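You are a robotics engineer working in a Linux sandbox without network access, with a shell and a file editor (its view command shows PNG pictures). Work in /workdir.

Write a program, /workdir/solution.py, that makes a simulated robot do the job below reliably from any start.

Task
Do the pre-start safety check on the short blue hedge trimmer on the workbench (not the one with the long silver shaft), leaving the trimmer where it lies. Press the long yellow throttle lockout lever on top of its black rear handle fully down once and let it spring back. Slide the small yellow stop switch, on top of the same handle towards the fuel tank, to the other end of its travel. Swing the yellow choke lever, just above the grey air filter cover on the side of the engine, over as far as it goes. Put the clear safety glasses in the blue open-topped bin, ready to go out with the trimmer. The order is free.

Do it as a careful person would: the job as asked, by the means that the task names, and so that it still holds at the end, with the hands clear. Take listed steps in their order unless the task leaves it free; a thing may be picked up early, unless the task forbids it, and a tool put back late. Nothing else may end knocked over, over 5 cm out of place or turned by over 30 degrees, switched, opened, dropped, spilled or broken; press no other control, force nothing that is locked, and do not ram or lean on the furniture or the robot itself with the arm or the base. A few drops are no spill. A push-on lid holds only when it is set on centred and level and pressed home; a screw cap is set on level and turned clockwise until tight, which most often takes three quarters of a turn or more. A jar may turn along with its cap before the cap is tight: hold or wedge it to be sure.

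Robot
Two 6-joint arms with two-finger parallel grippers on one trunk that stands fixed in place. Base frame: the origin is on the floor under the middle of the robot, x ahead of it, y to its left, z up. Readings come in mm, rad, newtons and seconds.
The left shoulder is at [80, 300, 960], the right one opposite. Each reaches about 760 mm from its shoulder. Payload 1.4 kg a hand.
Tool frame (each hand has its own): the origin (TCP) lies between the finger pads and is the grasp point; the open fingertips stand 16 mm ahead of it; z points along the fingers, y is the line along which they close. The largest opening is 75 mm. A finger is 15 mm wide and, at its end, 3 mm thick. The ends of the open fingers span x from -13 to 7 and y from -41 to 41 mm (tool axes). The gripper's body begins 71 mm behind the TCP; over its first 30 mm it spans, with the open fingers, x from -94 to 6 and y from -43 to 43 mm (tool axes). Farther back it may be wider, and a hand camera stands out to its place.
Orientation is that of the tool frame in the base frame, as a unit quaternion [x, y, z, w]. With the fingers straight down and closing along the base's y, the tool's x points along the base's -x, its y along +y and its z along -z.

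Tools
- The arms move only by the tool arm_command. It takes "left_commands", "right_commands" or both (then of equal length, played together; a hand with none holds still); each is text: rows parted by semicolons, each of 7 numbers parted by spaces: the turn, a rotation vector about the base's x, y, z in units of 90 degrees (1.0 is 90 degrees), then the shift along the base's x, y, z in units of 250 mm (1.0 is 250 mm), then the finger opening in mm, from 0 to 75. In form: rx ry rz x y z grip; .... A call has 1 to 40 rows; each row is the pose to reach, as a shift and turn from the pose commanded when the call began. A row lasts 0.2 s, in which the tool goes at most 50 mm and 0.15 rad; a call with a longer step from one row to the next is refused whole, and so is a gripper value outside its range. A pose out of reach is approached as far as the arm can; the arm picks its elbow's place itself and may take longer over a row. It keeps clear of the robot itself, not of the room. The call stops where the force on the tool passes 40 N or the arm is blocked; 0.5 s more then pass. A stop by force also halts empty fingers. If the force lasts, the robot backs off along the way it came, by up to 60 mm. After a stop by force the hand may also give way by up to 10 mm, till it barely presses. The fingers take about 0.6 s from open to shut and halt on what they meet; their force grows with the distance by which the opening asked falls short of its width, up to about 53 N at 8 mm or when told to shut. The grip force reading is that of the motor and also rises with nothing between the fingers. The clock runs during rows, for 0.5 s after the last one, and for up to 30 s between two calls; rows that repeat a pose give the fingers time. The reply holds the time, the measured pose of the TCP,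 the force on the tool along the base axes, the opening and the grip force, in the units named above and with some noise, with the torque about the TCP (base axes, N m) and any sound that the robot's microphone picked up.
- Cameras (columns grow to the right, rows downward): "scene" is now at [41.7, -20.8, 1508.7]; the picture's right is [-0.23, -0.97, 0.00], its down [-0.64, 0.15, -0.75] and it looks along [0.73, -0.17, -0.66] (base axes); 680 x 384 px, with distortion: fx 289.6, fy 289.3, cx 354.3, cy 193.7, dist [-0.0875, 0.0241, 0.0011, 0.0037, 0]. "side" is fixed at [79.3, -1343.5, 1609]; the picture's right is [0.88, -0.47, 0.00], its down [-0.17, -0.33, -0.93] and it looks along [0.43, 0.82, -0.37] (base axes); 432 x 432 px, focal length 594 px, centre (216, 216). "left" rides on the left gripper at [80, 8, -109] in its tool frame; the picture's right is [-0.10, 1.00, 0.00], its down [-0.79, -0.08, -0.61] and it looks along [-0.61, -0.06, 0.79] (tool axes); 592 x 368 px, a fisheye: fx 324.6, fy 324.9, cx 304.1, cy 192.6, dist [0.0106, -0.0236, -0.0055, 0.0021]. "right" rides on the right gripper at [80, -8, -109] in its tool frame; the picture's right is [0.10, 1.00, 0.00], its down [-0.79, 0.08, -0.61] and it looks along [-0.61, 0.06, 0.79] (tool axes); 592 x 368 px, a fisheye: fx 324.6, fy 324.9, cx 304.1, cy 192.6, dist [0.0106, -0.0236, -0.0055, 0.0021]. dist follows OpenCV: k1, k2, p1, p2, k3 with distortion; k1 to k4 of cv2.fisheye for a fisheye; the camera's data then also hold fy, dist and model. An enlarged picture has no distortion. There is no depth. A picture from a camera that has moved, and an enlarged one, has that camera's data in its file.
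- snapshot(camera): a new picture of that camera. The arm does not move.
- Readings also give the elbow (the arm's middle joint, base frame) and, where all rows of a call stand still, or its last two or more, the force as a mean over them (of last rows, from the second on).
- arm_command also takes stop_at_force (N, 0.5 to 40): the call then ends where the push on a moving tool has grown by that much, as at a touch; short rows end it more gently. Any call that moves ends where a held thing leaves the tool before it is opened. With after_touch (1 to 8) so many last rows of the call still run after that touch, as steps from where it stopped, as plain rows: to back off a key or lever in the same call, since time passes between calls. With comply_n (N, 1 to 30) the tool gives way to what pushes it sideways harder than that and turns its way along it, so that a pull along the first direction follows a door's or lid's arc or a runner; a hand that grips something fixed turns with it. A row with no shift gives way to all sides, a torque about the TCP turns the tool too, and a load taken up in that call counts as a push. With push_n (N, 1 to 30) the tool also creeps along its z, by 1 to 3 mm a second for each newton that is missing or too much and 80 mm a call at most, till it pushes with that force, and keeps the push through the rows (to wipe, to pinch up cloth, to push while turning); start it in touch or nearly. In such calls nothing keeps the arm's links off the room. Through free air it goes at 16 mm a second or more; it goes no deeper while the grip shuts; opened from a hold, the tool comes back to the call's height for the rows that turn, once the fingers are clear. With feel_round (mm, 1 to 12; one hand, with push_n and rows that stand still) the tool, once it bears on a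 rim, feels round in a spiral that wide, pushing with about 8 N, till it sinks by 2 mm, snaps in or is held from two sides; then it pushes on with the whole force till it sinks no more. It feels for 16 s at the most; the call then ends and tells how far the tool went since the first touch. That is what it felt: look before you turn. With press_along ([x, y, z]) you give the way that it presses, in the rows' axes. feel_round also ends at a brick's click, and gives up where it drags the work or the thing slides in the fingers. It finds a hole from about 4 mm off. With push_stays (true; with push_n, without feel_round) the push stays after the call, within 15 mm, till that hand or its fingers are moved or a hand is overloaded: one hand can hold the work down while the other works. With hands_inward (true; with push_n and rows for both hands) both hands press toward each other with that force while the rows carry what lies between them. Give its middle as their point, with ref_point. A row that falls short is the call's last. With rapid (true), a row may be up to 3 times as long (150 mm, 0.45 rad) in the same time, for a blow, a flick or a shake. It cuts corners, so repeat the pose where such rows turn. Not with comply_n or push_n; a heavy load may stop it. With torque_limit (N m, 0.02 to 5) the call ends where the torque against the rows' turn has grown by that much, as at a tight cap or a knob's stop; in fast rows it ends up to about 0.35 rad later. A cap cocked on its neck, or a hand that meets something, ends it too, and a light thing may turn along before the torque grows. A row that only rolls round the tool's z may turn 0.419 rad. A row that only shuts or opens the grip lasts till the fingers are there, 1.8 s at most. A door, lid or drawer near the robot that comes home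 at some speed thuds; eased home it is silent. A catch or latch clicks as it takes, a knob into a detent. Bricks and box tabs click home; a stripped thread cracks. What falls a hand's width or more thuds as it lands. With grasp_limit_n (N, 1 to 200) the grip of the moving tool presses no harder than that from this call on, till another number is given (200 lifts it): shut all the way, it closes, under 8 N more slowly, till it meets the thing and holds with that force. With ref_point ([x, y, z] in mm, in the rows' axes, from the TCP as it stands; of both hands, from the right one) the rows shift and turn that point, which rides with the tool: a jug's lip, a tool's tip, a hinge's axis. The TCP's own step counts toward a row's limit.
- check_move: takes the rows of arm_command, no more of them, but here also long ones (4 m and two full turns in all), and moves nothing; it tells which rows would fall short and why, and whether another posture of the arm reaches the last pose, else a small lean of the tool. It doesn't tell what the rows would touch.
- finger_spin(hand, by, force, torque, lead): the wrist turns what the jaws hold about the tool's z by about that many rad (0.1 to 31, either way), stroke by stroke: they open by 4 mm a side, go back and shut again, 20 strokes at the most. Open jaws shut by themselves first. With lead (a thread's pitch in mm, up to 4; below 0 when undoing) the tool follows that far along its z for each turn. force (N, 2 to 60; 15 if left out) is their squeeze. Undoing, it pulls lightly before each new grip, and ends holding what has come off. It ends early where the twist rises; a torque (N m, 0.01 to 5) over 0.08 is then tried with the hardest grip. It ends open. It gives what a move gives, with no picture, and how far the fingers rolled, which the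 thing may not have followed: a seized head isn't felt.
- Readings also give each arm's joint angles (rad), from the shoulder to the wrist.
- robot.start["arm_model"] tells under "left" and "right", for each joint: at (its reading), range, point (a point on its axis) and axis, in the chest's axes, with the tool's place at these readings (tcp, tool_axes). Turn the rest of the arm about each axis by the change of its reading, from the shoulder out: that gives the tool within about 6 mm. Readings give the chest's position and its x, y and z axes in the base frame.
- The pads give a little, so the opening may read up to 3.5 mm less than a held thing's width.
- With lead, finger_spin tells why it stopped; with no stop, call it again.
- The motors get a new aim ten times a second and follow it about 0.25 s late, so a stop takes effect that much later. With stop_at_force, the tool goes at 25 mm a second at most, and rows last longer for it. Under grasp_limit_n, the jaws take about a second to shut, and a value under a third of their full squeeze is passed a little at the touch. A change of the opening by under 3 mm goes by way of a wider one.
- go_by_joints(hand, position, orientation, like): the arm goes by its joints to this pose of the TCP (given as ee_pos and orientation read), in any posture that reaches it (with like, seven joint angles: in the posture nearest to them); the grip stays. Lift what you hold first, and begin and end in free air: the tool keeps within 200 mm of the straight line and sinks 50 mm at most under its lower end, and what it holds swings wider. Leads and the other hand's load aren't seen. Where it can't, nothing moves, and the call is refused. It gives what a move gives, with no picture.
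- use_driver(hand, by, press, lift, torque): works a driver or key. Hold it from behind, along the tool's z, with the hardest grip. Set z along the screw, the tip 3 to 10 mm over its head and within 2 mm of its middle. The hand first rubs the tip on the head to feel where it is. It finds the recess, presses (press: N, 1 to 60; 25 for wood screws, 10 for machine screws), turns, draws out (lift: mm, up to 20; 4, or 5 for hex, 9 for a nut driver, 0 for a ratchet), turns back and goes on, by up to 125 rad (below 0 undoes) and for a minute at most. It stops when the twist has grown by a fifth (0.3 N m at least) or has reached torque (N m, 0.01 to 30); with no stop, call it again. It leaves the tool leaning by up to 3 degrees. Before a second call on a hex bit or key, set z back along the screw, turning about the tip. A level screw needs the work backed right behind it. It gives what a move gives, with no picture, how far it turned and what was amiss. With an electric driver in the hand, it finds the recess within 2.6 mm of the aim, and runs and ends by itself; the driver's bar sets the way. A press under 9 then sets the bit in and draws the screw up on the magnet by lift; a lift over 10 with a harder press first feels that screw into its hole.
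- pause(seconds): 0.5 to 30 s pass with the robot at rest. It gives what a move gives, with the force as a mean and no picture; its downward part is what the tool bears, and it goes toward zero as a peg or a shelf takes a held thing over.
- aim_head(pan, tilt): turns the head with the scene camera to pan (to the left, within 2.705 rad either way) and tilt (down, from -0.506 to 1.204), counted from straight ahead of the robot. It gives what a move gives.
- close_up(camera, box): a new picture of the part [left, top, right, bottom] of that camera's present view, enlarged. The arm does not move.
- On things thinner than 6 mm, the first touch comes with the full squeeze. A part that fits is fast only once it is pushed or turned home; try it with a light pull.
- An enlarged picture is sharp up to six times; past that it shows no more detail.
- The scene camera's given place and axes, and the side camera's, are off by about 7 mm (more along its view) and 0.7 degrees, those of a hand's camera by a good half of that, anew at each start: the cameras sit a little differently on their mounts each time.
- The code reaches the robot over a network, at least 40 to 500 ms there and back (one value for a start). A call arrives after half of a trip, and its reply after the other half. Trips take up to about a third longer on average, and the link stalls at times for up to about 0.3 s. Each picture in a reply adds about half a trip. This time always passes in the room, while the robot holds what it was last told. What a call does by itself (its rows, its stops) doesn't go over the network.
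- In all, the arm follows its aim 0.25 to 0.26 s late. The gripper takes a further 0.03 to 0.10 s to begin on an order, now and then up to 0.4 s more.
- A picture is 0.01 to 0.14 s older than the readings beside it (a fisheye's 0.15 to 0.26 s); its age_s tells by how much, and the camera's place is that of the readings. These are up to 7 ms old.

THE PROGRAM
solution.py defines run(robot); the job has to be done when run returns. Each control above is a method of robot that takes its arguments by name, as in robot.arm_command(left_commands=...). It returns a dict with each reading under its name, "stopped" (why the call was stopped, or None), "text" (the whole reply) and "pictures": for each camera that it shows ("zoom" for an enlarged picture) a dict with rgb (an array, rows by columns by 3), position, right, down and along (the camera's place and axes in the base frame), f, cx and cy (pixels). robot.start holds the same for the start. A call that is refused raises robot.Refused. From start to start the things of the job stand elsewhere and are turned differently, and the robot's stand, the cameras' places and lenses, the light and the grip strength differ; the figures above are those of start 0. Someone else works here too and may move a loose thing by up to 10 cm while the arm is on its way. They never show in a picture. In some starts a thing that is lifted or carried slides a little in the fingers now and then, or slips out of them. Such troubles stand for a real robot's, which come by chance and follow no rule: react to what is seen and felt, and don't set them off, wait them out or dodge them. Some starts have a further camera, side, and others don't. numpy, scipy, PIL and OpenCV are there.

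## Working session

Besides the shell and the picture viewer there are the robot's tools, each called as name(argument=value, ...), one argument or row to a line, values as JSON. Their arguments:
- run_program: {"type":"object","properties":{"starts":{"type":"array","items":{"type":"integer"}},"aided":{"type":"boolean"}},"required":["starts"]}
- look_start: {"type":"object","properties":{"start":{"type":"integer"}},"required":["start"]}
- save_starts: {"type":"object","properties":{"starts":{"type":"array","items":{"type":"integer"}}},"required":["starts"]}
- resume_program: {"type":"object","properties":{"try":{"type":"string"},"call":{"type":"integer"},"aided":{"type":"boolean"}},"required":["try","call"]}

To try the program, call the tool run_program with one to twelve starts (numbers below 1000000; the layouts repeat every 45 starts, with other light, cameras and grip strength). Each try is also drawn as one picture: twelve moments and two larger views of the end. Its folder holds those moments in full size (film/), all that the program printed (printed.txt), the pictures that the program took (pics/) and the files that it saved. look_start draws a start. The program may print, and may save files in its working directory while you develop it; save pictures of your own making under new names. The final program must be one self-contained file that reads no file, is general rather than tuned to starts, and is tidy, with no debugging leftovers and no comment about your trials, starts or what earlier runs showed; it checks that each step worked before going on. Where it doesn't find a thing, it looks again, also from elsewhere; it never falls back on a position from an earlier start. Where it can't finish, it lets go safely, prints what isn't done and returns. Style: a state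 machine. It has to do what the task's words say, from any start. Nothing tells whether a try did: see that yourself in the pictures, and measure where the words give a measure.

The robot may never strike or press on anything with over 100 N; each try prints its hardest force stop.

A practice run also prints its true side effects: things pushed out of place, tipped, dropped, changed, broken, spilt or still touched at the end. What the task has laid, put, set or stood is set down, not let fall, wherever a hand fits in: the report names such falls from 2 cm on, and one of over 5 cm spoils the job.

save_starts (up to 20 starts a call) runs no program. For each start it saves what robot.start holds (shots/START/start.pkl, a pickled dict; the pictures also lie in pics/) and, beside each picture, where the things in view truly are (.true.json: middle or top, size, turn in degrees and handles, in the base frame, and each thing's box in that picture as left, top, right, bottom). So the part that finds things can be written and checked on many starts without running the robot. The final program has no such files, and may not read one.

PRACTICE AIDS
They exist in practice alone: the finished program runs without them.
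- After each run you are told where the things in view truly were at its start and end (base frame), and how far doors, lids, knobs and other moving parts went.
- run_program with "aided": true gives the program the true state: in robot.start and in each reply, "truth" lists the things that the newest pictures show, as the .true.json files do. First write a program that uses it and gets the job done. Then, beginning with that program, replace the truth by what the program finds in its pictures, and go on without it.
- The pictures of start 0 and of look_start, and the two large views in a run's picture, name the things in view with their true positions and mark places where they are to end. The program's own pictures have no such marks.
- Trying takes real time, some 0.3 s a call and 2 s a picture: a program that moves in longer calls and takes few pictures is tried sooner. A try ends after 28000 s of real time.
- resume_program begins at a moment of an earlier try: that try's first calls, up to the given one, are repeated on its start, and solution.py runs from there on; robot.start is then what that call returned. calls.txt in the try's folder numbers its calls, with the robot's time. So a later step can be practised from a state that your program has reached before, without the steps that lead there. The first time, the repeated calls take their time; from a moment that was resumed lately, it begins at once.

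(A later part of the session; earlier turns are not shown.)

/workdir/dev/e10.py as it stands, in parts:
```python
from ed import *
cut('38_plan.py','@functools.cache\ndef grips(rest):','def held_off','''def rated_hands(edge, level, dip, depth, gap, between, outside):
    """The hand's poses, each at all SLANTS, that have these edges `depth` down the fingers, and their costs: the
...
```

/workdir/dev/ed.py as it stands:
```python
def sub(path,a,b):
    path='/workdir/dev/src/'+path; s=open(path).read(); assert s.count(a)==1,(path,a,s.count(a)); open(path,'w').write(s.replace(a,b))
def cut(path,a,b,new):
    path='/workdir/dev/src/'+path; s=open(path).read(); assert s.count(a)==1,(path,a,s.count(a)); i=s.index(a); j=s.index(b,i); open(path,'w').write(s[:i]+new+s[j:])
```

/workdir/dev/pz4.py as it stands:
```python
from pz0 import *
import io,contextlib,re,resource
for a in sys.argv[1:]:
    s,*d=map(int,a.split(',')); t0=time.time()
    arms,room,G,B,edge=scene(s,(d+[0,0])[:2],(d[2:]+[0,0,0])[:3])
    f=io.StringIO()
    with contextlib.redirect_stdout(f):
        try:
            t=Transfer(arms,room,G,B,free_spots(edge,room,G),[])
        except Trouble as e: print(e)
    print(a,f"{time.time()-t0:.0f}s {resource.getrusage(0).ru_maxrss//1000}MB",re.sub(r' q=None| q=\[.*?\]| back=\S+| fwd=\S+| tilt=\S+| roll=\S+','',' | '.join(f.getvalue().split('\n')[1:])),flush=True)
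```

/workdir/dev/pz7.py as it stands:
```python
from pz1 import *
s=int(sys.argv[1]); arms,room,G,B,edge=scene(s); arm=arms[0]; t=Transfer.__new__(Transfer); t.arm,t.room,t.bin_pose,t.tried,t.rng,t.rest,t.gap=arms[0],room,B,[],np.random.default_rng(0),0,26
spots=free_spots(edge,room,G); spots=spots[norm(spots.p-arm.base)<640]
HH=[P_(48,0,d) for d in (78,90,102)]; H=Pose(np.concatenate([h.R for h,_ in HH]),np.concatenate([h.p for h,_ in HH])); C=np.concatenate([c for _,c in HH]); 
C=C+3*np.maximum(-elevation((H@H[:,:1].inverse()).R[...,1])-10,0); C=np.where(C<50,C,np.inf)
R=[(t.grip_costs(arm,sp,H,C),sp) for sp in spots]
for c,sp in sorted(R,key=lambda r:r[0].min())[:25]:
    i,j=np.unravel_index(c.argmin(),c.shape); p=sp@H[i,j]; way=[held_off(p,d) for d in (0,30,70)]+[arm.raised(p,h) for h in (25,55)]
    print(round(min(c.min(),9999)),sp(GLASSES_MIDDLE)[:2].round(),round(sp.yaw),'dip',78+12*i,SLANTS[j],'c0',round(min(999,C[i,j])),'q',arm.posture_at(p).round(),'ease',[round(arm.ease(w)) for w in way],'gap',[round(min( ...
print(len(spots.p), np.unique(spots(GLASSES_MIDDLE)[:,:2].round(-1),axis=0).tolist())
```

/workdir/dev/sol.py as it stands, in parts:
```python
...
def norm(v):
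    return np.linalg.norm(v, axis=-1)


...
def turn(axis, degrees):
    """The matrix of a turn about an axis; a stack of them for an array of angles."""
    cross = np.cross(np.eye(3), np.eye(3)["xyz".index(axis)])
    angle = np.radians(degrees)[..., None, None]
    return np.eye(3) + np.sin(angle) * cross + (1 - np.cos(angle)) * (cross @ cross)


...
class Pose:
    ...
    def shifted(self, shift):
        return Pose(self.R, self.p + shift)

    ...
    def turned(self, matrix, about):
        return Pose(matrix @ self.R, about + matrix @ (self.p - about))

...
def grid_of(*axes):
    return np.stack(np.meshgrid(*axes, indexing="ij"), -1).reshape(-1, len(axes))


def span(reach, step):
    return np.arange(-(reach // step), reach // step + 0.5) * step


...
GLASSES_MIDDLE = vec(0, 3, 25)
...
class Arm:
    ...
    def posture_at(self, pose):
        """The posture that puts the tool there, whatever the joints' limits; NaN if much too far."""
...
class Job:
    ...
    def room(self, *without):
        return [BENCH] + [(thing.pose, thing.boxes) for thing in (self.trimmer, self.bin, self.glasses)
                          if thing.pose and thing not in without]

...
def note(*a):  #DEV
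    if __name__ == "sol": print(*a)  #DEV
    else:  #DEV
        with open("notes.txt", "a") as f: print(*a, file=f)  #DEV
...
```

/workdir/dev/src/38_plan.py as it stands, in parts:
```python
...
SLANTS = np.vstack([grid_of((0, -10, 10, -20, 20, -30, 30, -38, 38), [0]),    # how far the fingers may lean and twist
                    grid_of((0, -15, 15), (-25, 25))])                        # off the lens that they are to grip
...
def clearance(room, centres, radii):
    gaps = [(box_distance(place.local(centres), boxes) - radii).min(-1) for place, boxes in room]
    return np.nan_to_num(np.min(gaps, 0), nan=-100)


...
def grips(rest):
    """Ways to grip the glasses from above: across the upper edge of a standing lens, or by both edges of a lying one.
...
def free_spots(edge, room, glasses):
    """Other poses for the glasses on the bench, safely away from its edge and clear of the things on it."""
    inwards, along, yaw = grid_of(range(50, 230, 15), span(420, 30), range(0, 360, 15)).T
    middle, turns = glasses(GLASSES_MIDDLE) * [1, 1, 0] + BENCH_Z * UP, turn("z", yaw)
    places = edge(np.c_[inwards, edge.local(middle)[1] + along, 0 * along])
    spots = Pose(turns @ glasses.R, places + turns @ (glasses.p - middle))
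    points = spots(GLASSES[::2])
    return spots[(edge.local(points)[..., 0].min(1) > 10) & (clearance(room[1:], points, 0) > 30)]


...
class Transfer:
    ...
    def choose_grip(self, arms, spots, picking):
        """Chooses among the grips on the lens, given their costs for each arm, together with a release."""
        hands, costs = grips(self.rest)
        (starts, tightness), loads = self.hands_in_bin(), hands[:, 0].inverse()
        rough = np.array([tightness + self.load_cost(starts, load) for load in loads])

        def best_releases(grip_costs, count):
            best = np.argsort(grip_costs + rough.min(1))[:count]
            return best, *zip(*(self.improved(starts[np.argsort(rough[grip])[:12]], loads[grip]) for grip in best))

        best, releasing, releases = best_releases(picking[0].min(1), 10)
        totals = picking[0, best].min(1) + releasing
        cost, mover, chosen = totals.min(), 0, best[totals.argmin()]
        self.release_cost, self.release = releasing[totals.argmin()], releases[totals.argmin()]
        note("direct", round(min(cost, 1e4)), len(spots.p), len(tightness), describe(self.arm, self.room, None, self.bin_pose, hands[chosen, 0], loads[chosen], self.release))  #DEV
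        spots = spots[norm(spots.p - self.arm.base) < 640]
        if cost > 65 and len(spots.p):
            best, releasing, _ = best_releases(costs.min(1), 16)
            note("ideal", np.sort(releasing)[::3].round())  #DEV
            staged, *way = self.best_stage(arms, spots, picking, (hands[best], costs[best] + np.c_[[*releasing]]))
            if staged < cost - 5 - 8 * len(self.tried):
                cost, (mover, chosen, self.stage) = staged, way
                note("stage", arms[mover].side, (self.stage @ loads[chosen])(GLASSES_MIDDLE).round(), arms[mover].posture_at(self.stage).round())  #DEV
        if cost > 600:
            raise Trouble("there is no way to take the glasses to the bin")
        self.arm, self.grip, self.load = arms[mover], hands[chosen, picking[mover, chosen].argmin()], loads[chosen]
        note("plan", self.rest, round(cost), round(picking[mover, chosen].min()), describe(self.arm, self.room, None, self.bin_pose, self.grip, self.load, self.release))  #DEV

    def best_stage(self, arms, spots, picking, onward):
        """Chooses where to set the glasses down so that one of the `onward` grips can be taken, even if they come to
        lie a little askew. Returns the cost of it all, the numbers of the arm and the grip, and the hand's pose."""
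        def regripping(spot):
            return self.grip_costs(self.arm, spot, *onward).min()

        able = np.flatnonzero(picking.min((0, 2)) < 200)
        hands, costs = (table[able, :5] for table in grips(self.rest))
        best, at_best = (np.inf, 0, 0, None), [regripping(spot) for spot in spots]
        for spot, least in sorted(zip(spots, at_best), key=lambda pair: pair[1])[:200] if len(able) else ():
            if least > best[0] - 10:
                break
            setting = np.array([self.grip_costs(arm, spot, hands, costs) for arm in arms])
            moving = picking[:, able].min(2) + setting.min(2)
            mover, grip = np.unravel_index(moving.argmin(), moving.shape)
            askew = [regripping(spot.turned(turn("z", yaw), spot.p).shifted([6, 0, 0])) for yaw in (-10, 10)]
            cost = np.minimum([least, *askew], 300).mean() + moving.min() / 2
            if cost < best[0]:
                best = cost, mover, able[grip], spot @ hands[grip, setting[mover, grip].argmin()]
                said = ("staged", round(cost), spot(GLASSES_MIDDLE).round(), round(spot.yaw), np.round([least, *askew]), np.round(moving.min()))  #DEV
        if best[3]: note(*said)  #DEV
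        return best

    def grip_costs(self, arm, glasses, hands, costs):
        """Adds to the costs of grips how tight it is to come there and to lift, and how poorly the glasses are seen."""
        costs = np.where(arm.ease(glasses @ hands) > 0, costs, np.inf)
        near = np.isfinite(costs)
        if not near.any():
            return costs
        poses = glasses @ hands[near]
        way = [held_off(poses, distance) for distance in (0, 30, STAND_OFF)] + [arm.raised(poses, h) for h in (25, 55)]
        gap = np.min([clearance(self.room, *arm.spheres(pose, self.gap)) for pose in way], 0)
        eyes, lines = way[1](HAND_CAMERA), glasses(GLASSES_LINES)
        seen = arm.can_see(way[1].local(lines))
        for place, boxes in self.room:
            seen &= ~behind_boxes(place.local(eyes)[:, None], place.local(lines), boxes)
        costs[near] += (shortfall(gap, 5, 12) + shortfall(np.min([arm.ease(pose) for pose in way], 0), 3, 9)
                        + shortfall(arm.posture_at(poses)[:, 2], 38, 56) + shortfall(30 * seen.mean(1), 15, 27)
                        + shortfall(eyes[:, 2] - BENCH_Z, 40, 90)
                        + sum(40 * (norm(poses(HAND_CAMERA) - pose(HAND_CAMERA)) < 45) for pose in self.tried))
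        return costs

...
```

View /workdir/runs/065_start494/film.png

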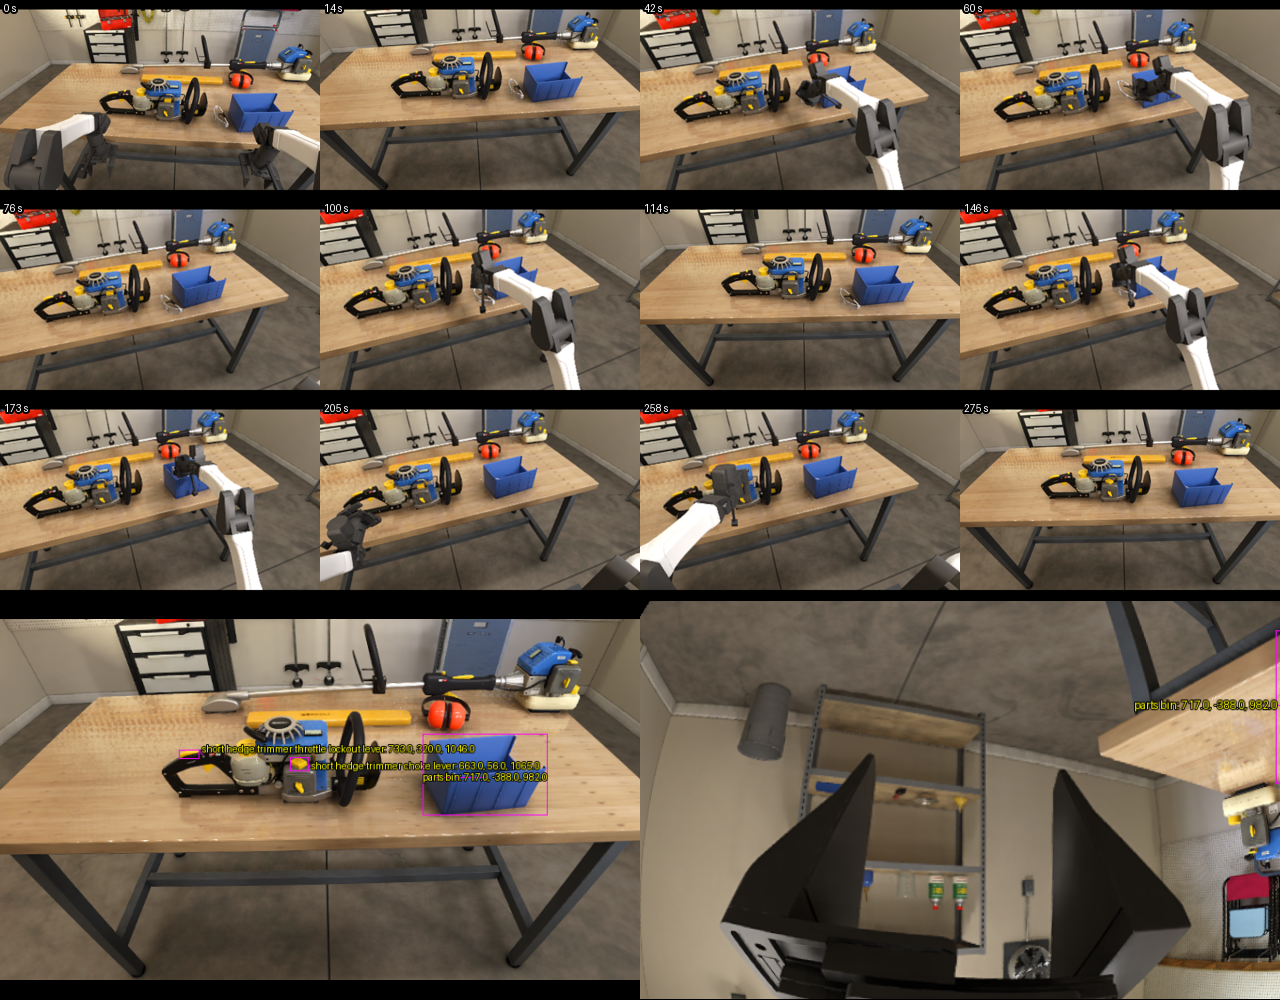

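```bash
cd /workdir/dev; python3 - <<'EOF'
from ed import *
f='38_plan.py'
sub(f,"grid_of(range(50, 230, 15), span(420, 30), range(0, 360, 15))","grid_of((44, 54, 66, 80, 100, 130, 170), span(400, 20), range(0, 360, 15))")
sub(f,"clearance(room[1:], points, 0) > 30)","clearance(room[1:], points, 0) > 17)")
sub(f,'''        spots = spots[norm(spots.p - self.arm.base) < 640]
''','''        spots = spots[self.rng.permutation(np.flatnonzero(norm(spots.p - self.arm.base) < 610))[:1200]]
''')
EOF
./build.sh; python3 pz7.py 44 | cut -c1-200 | head -12; python3 pz4.py 44 24 36 > o1.txt & python3 pz4.py 23 28 31 > o2.txt; wait; cat o1.txt o2.txt
```

```text
12 [ 609. -220.] -124 dip 90 [20  0] c0 12 q [ 1. 37. 64. 59. -0. 89.] ease [26, 21, 13, 26, 26] gap [15, 93, 35]
12 [ 609. -200.] -124 dip 90 [20  0] c0 12 q [ 3. 38. 63. 59.  1. 92.] ease [23, 21, 13, 23, 23] gap [15, 80, 35]
12 [ 619. -220.] -124 dip 90 [20  0] c0 12 q [ 0. 40. 59. 61. -0. 89.] ease [24, 19, 11, 24, 24] gap [15, 85, 25]
12 [ 619. -200.] -124 dip 90 [20  0] c0 12 q [ 3. 40. 59. 61.  1. 92.] ease [23, 19, 11, 23, 23] gap [15, 72, 25]
12 [ 609. -220.] -109 dip 78 [20  0] c0 12 q [ 2. 40. 58. 59.  7. 76.] ease [26, 21, 13, 26, 26] gap [14, 99, 17]
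13 [ 631. -220.] -139 dip 102 [20  0] c0 13 q [ -0.  37.  67.  54.  -7. 103.] ease [12, 12, 13, 12, 12] gap [17, 78, 28]
13 [ 631. -200.] -139 dip 102 [20  0] c0 13 q [  2.  37.  67.  54.  -6. 105.] ease [10, 10, 10, 10, 10] gap [17, 63, 31]
13 [ 645. -200.] -139 dip 102 [20  0] c0 13 q [  2.  41.  60.  56.  -6. 105.] ease [10, 10, 10, 10, 10] gap [17, 53, 17]
15 [ 631. -200.] -124 dip 90 [20  0] c0 12 q [ 3. 44. 52. 64.  1. 92.] ease [21, 16, 8, 21, 21] gap [15, 63, 13]
23 [ 645. -560.] -169 dip 102 [30  0] c0 23 q [-31.  46.  56.  46.  -5. 101.] ease [14, 14, 14, 14, 14] gap [15, 317, 38]
24 [ 665. -200.] -139 dip 90 [30  0] c0 22 q [  7.  39.  65.  48.  10. 108.] ease [7, 6, 6, 7, 7] gap [13, 25, 12]
26 [ 631. -560.] -154 dip 78 [30  0] c0 21 q [-28.  48.  49.  53.  12.  91.] ease [24, 24, 23, 24, 24] gap [13, 294, 31]
44 17s 271MB direct 216 405 1705 x=38 dip=44 lean=0 -> fall=52 low=52 clear=1 | ideal [29. 31. 39. 40. 51. 62.] | staged 63 [ 609. -200.  945.] -124 [43. 44. 44.] 39.0 | stage right [ 610. -200.  958.] [ -2.  40.  62.  61. -43. -94.] | plan 0 63 19 x=49 dip=57 lean=20 -> fall=60 low=55 clear=1 | 
24 33s 271MB direct 103 2391 1498 x=45 dip=90 lean=0 -> fall=29 low=-2 clear=2 | ideal [ 82.  92.  96. 104. 112. 126.] | staged 103 [ 511. -408.  945.] -52 [93. 94. 94.] 19.0 | plan 0 103 14 x=46 dip=90 lean=20 -> fall=29 low=-2 clear=2 | 
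36 42s 271MB direct 238 1531 1806 x=-27 dip=39 lean=0 -> fall=53 low=48 clear=2 | ideal [ 8. 12. 19. 23. 24. 25.] | staged 67 [ 576. -310.  945.] -77 [33. 31. 36.] 67.0 | stage right [ 577. -310.  954.] [  8.  36.  66.  66.  34. 104.] | plan 0 67 49 x=-30 dip=61 lean=20 -> fall=63 low=46 clear=2 | 
23 32s 214MB direct 176 1884 788 x=38 dip=64 lean=0 -> fall=37 low=12 clear=2 | ideal [ 54.  73.  98. 113. 120. 147.] | staged 92 [ 564. -246.  945.] -92 [81. 73. 84.] 24.0 | stage right [ 566. -245.  953.] [ 15.  34.  71.  62.  44. 101.] | plan 0 92 8 x=18 dip=49 lean=10 -> fall=48 low=34 clear=2 | 
28 25s 266MB direct 89 1502 1476 x=45 dip=85 lean=0 -> fall=26 low=-1 clear=2 | ideal [33. 36. 41. 46. 64. 92.] | staged 58 [ 564. -339.  945.] -71 [48. 48. 48.] 19.0 | stage right [ 565. -339.  951.] [ -8.  33.  72.  58. -40. -80.] | plan 0 58 10 x=-49 dip=57 lean=10 -> fall=44 low=33 clear=2 | 
31 27s 266MB direct 85 1823 1016 x=46 dip=80 lean=0 -> fall=27 low=-6 clear=2 | ideal [ 55. 105. 109. 112. 131. 138.] | staged 77 [ 578. -329.  945.] -118 [70. 70. 73.] 13.0 | stage right [ 578. -329.  945.] [ -8.  39.  63.  56. -36. -55.] | plan 0 77 10 x=-18 dip=49 lean=10 -> fall=67 low=53 clear=2 | 
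```

```bash
cd /workdir/dev; python3 - <<'EOF'
from ed import *
f='38_plan.py'
cut(f,'''        spots = spots[self.rng.permutation''','''        if cost > 600:''','''        if cost > 65:
            best, releasing, _ = best_releases(costs.min(1), 16)
            note("ideal", np.sort(releasing)[::3].round())  #DEV
            onward = hands[best], costs[best] + np.array(releasing)[:, None]
            staging = self.best_stage(arms, spots, picking, onward, min(cost, 600) - 10 - 8 * len(self.tried))
            if staging:
                cost, mover, chosen, self.stage = staging
                note("stage", arms[mover].side, (self.stage @ loads[chosen])(GLASSES_MIDDLE).round(), arms[mover].posture_at(self.stage).round())  #DEV
''')
cut(f,'''    def best_stage(self''','''    def grip_costs(self''','''    def best_stage(self, arms, spots, picking, onward, limit):
        """Chooses where to set the glasses down so that one of the `onward` grips can be taken, even if they come to
        lie a little askew. Returns the cost of it all, the numbers of the arm and the grip, and the hand's pose;
        or None if that would cost more than the limit."""
        def regripping(spot):
            return self.grip_costs(self.arm, spot, *onward).min()

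        best, able = None, np.flatnonzero(picking.min((0, 2)) < 200)
        hands, costs = (table[able, :5] for table in grips(self.rest))
        near = np.flatnonzero(norm(spots.p - self.arm.base) < 610)
        for spot in spots[self.rng.permutation(near)[:1200]] if len(able) else ():
            least = regripping(spot)
            if least + picking.min() / 2 > limit:
                continue
            setting = np.array([self.grip_costs(arm, spot, hands, 2 * costs) for arm in arms])
            moving = picking[:, able].min(2) + setting.min(2)
            mover, grip = np.unravel_index(moving.argmin(), moving.shape)
            askew = [regripping(spot.turned(turn("z", yaw), spot.p).shifted([6, 0, 0])) for yaw in (-10, 10)]
            cost = np.minimum([least, *askew], 300).mean() + moving.min() / 2
            if cost < limit:
                limit, best = cost, (cost, mover, able[grip], spot @ hands[grip, setting[mover, grip].argmin()])
                said = ("staged", round(cost), spot(GLASSES_MIDDLE).round(), round(spot.yaw), np.round([least, *askew]), np.round(moving.min()), SLANTS[setting[mover, grip].argmin()])  #DEV
        if best: note(*said)  #DEV
        return best

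''')
EOF
./build.sh; python3 pz4.py 44 24 36 > o1.txt & python3 pz4.py 23 28 31 30 > o2.txt; wait; cat o1.txt o2.txt
```

```text
44 22s 272MB direct 216 405 1705 x=38 dip=44 lean=0 -> fall=52 low=52 clear=1 | ideal [30. 32. 38. 40. 46. 58.] | staged 72 [ 609. -200.  945.] -124 [44. 44. 45.] 55.0 [-20   0] | stage right [ 610. -200.  958.] [ -2.  40.  62.  61. -43. -94.] | plan 0 72 19 x=49 dip=57 lean=20 -> fall=60 low=55 clear=1 | 
24 38s 272MB direct 103 2391 1498 x=45 dip=90 lean=0 -> fall=29 low=-2 clear=2 | ideal [ 85.  91.  99. 110. 112. 126.] | plan 0 103 14 x=46 dip=90 lean=20 -> fall=29 low=-2 clear=2 | 
36 50s 272MB direct 238 1531 1806 x=-27 dip=39 lean=0 -> fall=53 low=48 clear=2 | ideal [ 5. 11. 19. 23. 23. 25.] | staged 57 [ 598. -210.  945.] -32 [38. 38. 41.] 36.0 [10  0] | stage right [ 599. -209.  950.] [19. 38. 64. 58. 39. 75.] | plan 0 57 19 x=-39 dip=53 lean=10 -> fall=59 low=50 clear=2 | 
23 46s 215MB direct 176 1884 788 x=38 dip=64 lean=0 -> fall=37 low=12 clear=2 | ideal [ 51.  65.  96. 107. 131. 164.] | staged 94 [ 564. -246.  945.] -92 [75. 70. 81.] 36.0 [20  0] | stage right [ 566. -245.  953.] [ 15.  34.  71.  62.  44. 101.] | plan 0 94 8 x=18 dip=49 lean=10 -> fall=48 low=34 clear=2 | 
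28 51s 266MB direct 89 1502 1476 x=45 dip=85 lean=0 -> fall=26 low=-1 clear=2 | ideal [34. 36. 41. 46. 64. 94.] | staged 61 [ 564. -299.  945.] -86 [50. 52. 50.] 21.0 [-10   0] | stage right [ 565. -299.  950.] [ -3.  34.  68.  61. -34. -78.] | plan 0 61 4 x=-29 dip=56 lean=0 -> fall=46 low=31 clear=2 | 
31 30s 266MB direct 85 1823 1016 x=46 dip=80 lean=0 -> fall=27 low=-6 clear=2 | ideal [ 52.  93. 107. 118. 127. 134.] | staged 72 [ 578. -349.  945.] -133 [66. 66. 66.] 12.0 [0 0] | stage right [ 578. -349.  945.] [ -7.  39.  62.  53. -25. -40.] | plan 0 72 9 x=-18 dip=54 lean=10 -> fall=66 low=50 clear=2 | 
30 71s 306MB direct 79 2069 2000 x=37 dip=74 lean=0 -> fall=15 low=-7 clear=1 | ideal [ 1.  1.  2.  3.  7. 20.] | staged 30 [ 510. -316.  945.] 91 [17. 30. 16.] 17.0 [-10   0] | stage right [ 512. -317.  940.] [ -9.  31.  71.  61. -20. -72.] | plan 0 30 6 x=-41 dip=69 lean=0 -> fall=41 low=31 clear=1 | 
```

```bash
cd /workdir/dev; python3 - <<'EOF'
from ed import *
f='38_plan.py'
sub(f,"[:1200]] if len(able)","[:800]] if len(able)")
sub(f,"if least + picking.min() / 2 > limit:","if least + picking.min() / 2 > limit - 4:")
EOF
./build.sh; python3 pz4.py $(seq 0 2 44) > o1.txt & python3 pz4.py $(seq 1 2 43) > o2.txt; wait; cat o1.txt o2.txt | sort -n | sed 's/ [0-9]*MB//; s/direct \([0-9]*\) [^|]*|/d\1/; s/ideal[^|]*|//; s/| stage [^|]*|//' | cut -c1-200
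```

```text
0 8s d5 plan 0 5 2 x=17 dip=54 lean=10 -> fall=6 low=2 clear=18 | 
1 7s d10 plan 0 10 5 x=30 dip=56 lean=0 -> fall=8 low=2 clear=5 | 
2 8s d7 plan 0 7 7 x=-41 dip=64 lean=10 -> fall=0 low=2 clear=17 | 
3 8s d0 plan 0 0 0 x=1 dip=60 lean=0 -> fall=2 low=2 clear=15 | 
4 8s d22 plan 0 22 10 x=-27 dip=67 lean=10 -> fall=8 low=3 clear=3 | 
5 8s d14 plan 0 14 5 x=-47 dip=71 lean=0 -> fall=10 low=2 clear=4 | 
6 11s d30 plan 0 30 14 x=3 dip=72 lean=20 -> fall=9 low=3 clear=1 | 
7 9s d63 plan 0 63 63 x=-40 dip=58 lean=20 -> fall=-0 low=2 clear=15 | 
8 9s d10 plan 0 10 5 x=-40 dip=58 lean=0 -> fall=6 low=2 clear=6 | 
9 9s d5 plan 0 5 5 x=-30 dip=56 lean=0 -> fall=0 low=2 clear=18 | 
10 8s d1 plan 0 1 0 x=1 dip=54 lean=0 -> fall=4 low=2 clear=17 | 
11 10s d7 plan 0 7 7 x=26 dip=79 lean=10 -> fall=2 low=2 clear=14 | 
12 8s d3 plan 0 3 3 x=-17 dip=54 lean=10 -> fall=2 low=2 clear=11 | 
13 8s d23 plan 0 23 13 x=38 dip=64 lean=20 -> fall=7 low=2 clear=5 | 
14 8s d1 plan 0 1 1 x=-17 dip=60 lean=0 -> fall=1 low=2 clear=12 | 
15 8s d29 plan 0 29 7 x=-12 dip=84 lean=10 -> fall=15 low=-12 clear=6 | 
16 8s d5 plan 0 5 5 x=1 dip=54 lean=10 -> fall=1 low=2 clear=17 | 
17 8s d8 plan 0 8 8 x=-49 dip=57 lean=10 -> fall=1 low=2 clear=15 | 
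18 8s d7 plan 0 7 6 x=1 dip=54 lean=10 -> fall=2 low=2 clear=9 | 
19 8s d10 plan 0 10 5 x=-40 dip=58 lean=0 -> fall=9 low=2 clear=8 | 
20 8s d13 plan 0 13 6 x=-47 dip=75 lean=0 -> fall=9 low=2 clear=3 | 
21 9s d3 plan 0 3 3 x=-18 dip=54 lean=0 -> fall=-0 low=2 clear=9 | 
22 8s d7 plan 0 7 7 x=-5 dip=90 lean=10 -> fall=2 low=2 clear=16 | 
23 37s d176  staged 94 [ 564. -246.  945.] -92 [75. 70. 81.] 36.0 [20  0]  plan 0 94 8 x=18 dip=49 lean=10 -> fall=48 low=34 clear=2 | 
24 29s d103  plan 0 103 14 x=46 dip=90 lean=20 -> fall=29 low=-2 clear=2 | 
25 7s d19 plan 0 19 12 x=18 dip=49 lean=10 -> fall=10 low=2 clear=3 | 
26 8s d3 plan 0 3 3 x=17 dip=54 lean=10 -> fall=0 low=2 clear=10 | 
27 8s d5 plan 0 5 5 x=-38 dip=69 lean=0 -> fall=-1 low=2 clear=14 | 
28 41s d89  staged 61 [ 564. -299.  945.] -86 [50. 52. 50.] 21.0 [-10   0]  plan 0 61 4 x=-29 dip=56 lean=0 -> fall=46 low=31 clear=2 | 
29 8s d13 plan 0 13 9 x=30 dip=56 lean=10 -> fall=8 low=2 clear=7 | 
30 54s d79  staged 31 [ 520. -236.  945.] 106 [17. 30. 13.] 22.0 [-10   0]  plan 0 31 6 x=-41 dip=64 lean=0 -> fall=38 low=31 clear=1 | 
31 26s d85  staged 72 [ 578. -349.  945.] -133 [66. 66. 66.] 12.0 [0 0]  plan 0 72 9 x=-18 dip=54 lean=10 -> fall=66 low=50 clear=2 | 
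32 11s d56 plan 0 56 39 x=-34 dip=90 lean=20 -> fall=15 low=-12 clear=6 | 
33 8s d12 plan 0 12 4 x=20 dip=66 lean=0 -> fall=4 low=2 clear=2 | 
34 9s d5 plan 0 5 5 x=-30 dip=61 lean=10 -> fall=2 low=2 clear=15 | 
35 8s d17 plan 0 17 9 x=40 dip=58 lean=10 -> fall=9 low=2 clear=6 | 
36 46s d238  staged 57 [ 598. -210.  945.] -32 [38. 38. 41.] 36.0 [10  0]  plan 0 57 19 x=-39 dip=53 lean=10 -> fall=59 low=50 clear=2 | 
37 8s d5 plan 0 5 4 x=3 dip=72 lean=10 -> fall=2 low=2 clear=10 | 
38 7s d9 plan 0 9 6 x=-41 dip=64 lean=0 -> fall=6 low=2 clear=7 | 
39 8s d30 plan 0 30 15 x=-15 dip=78 lean=20 -> fall=10 low=2 clear=2 | 
40 7s d23 plan 0 23 23 x=49 dip=57 lean=20 -> fall=-1 low=2 clear=16 | 
41 9s d9 plan 0 9 5 x=-30 dip=56 lean=0 -> fall=8 low=2 clear=6 | 
42 8s d1 plan 0 1 1 x=-17 dip=60 lean=0 -> fall=-1 low=2 clear=10 | 
43 8s d33 plan 0 33 33 x=-47 dip=49 lean=0 -> fall=1 low=2 clear=12 | 
44 22s d216  staged 72 [ 609. -200.  945.] -124 [44. 44. 45.] 55.0 [-20   0]  plan 0 72 19 x=49 dip=57 lean=20 -> fall=60 low=55 clear=1 | 
```

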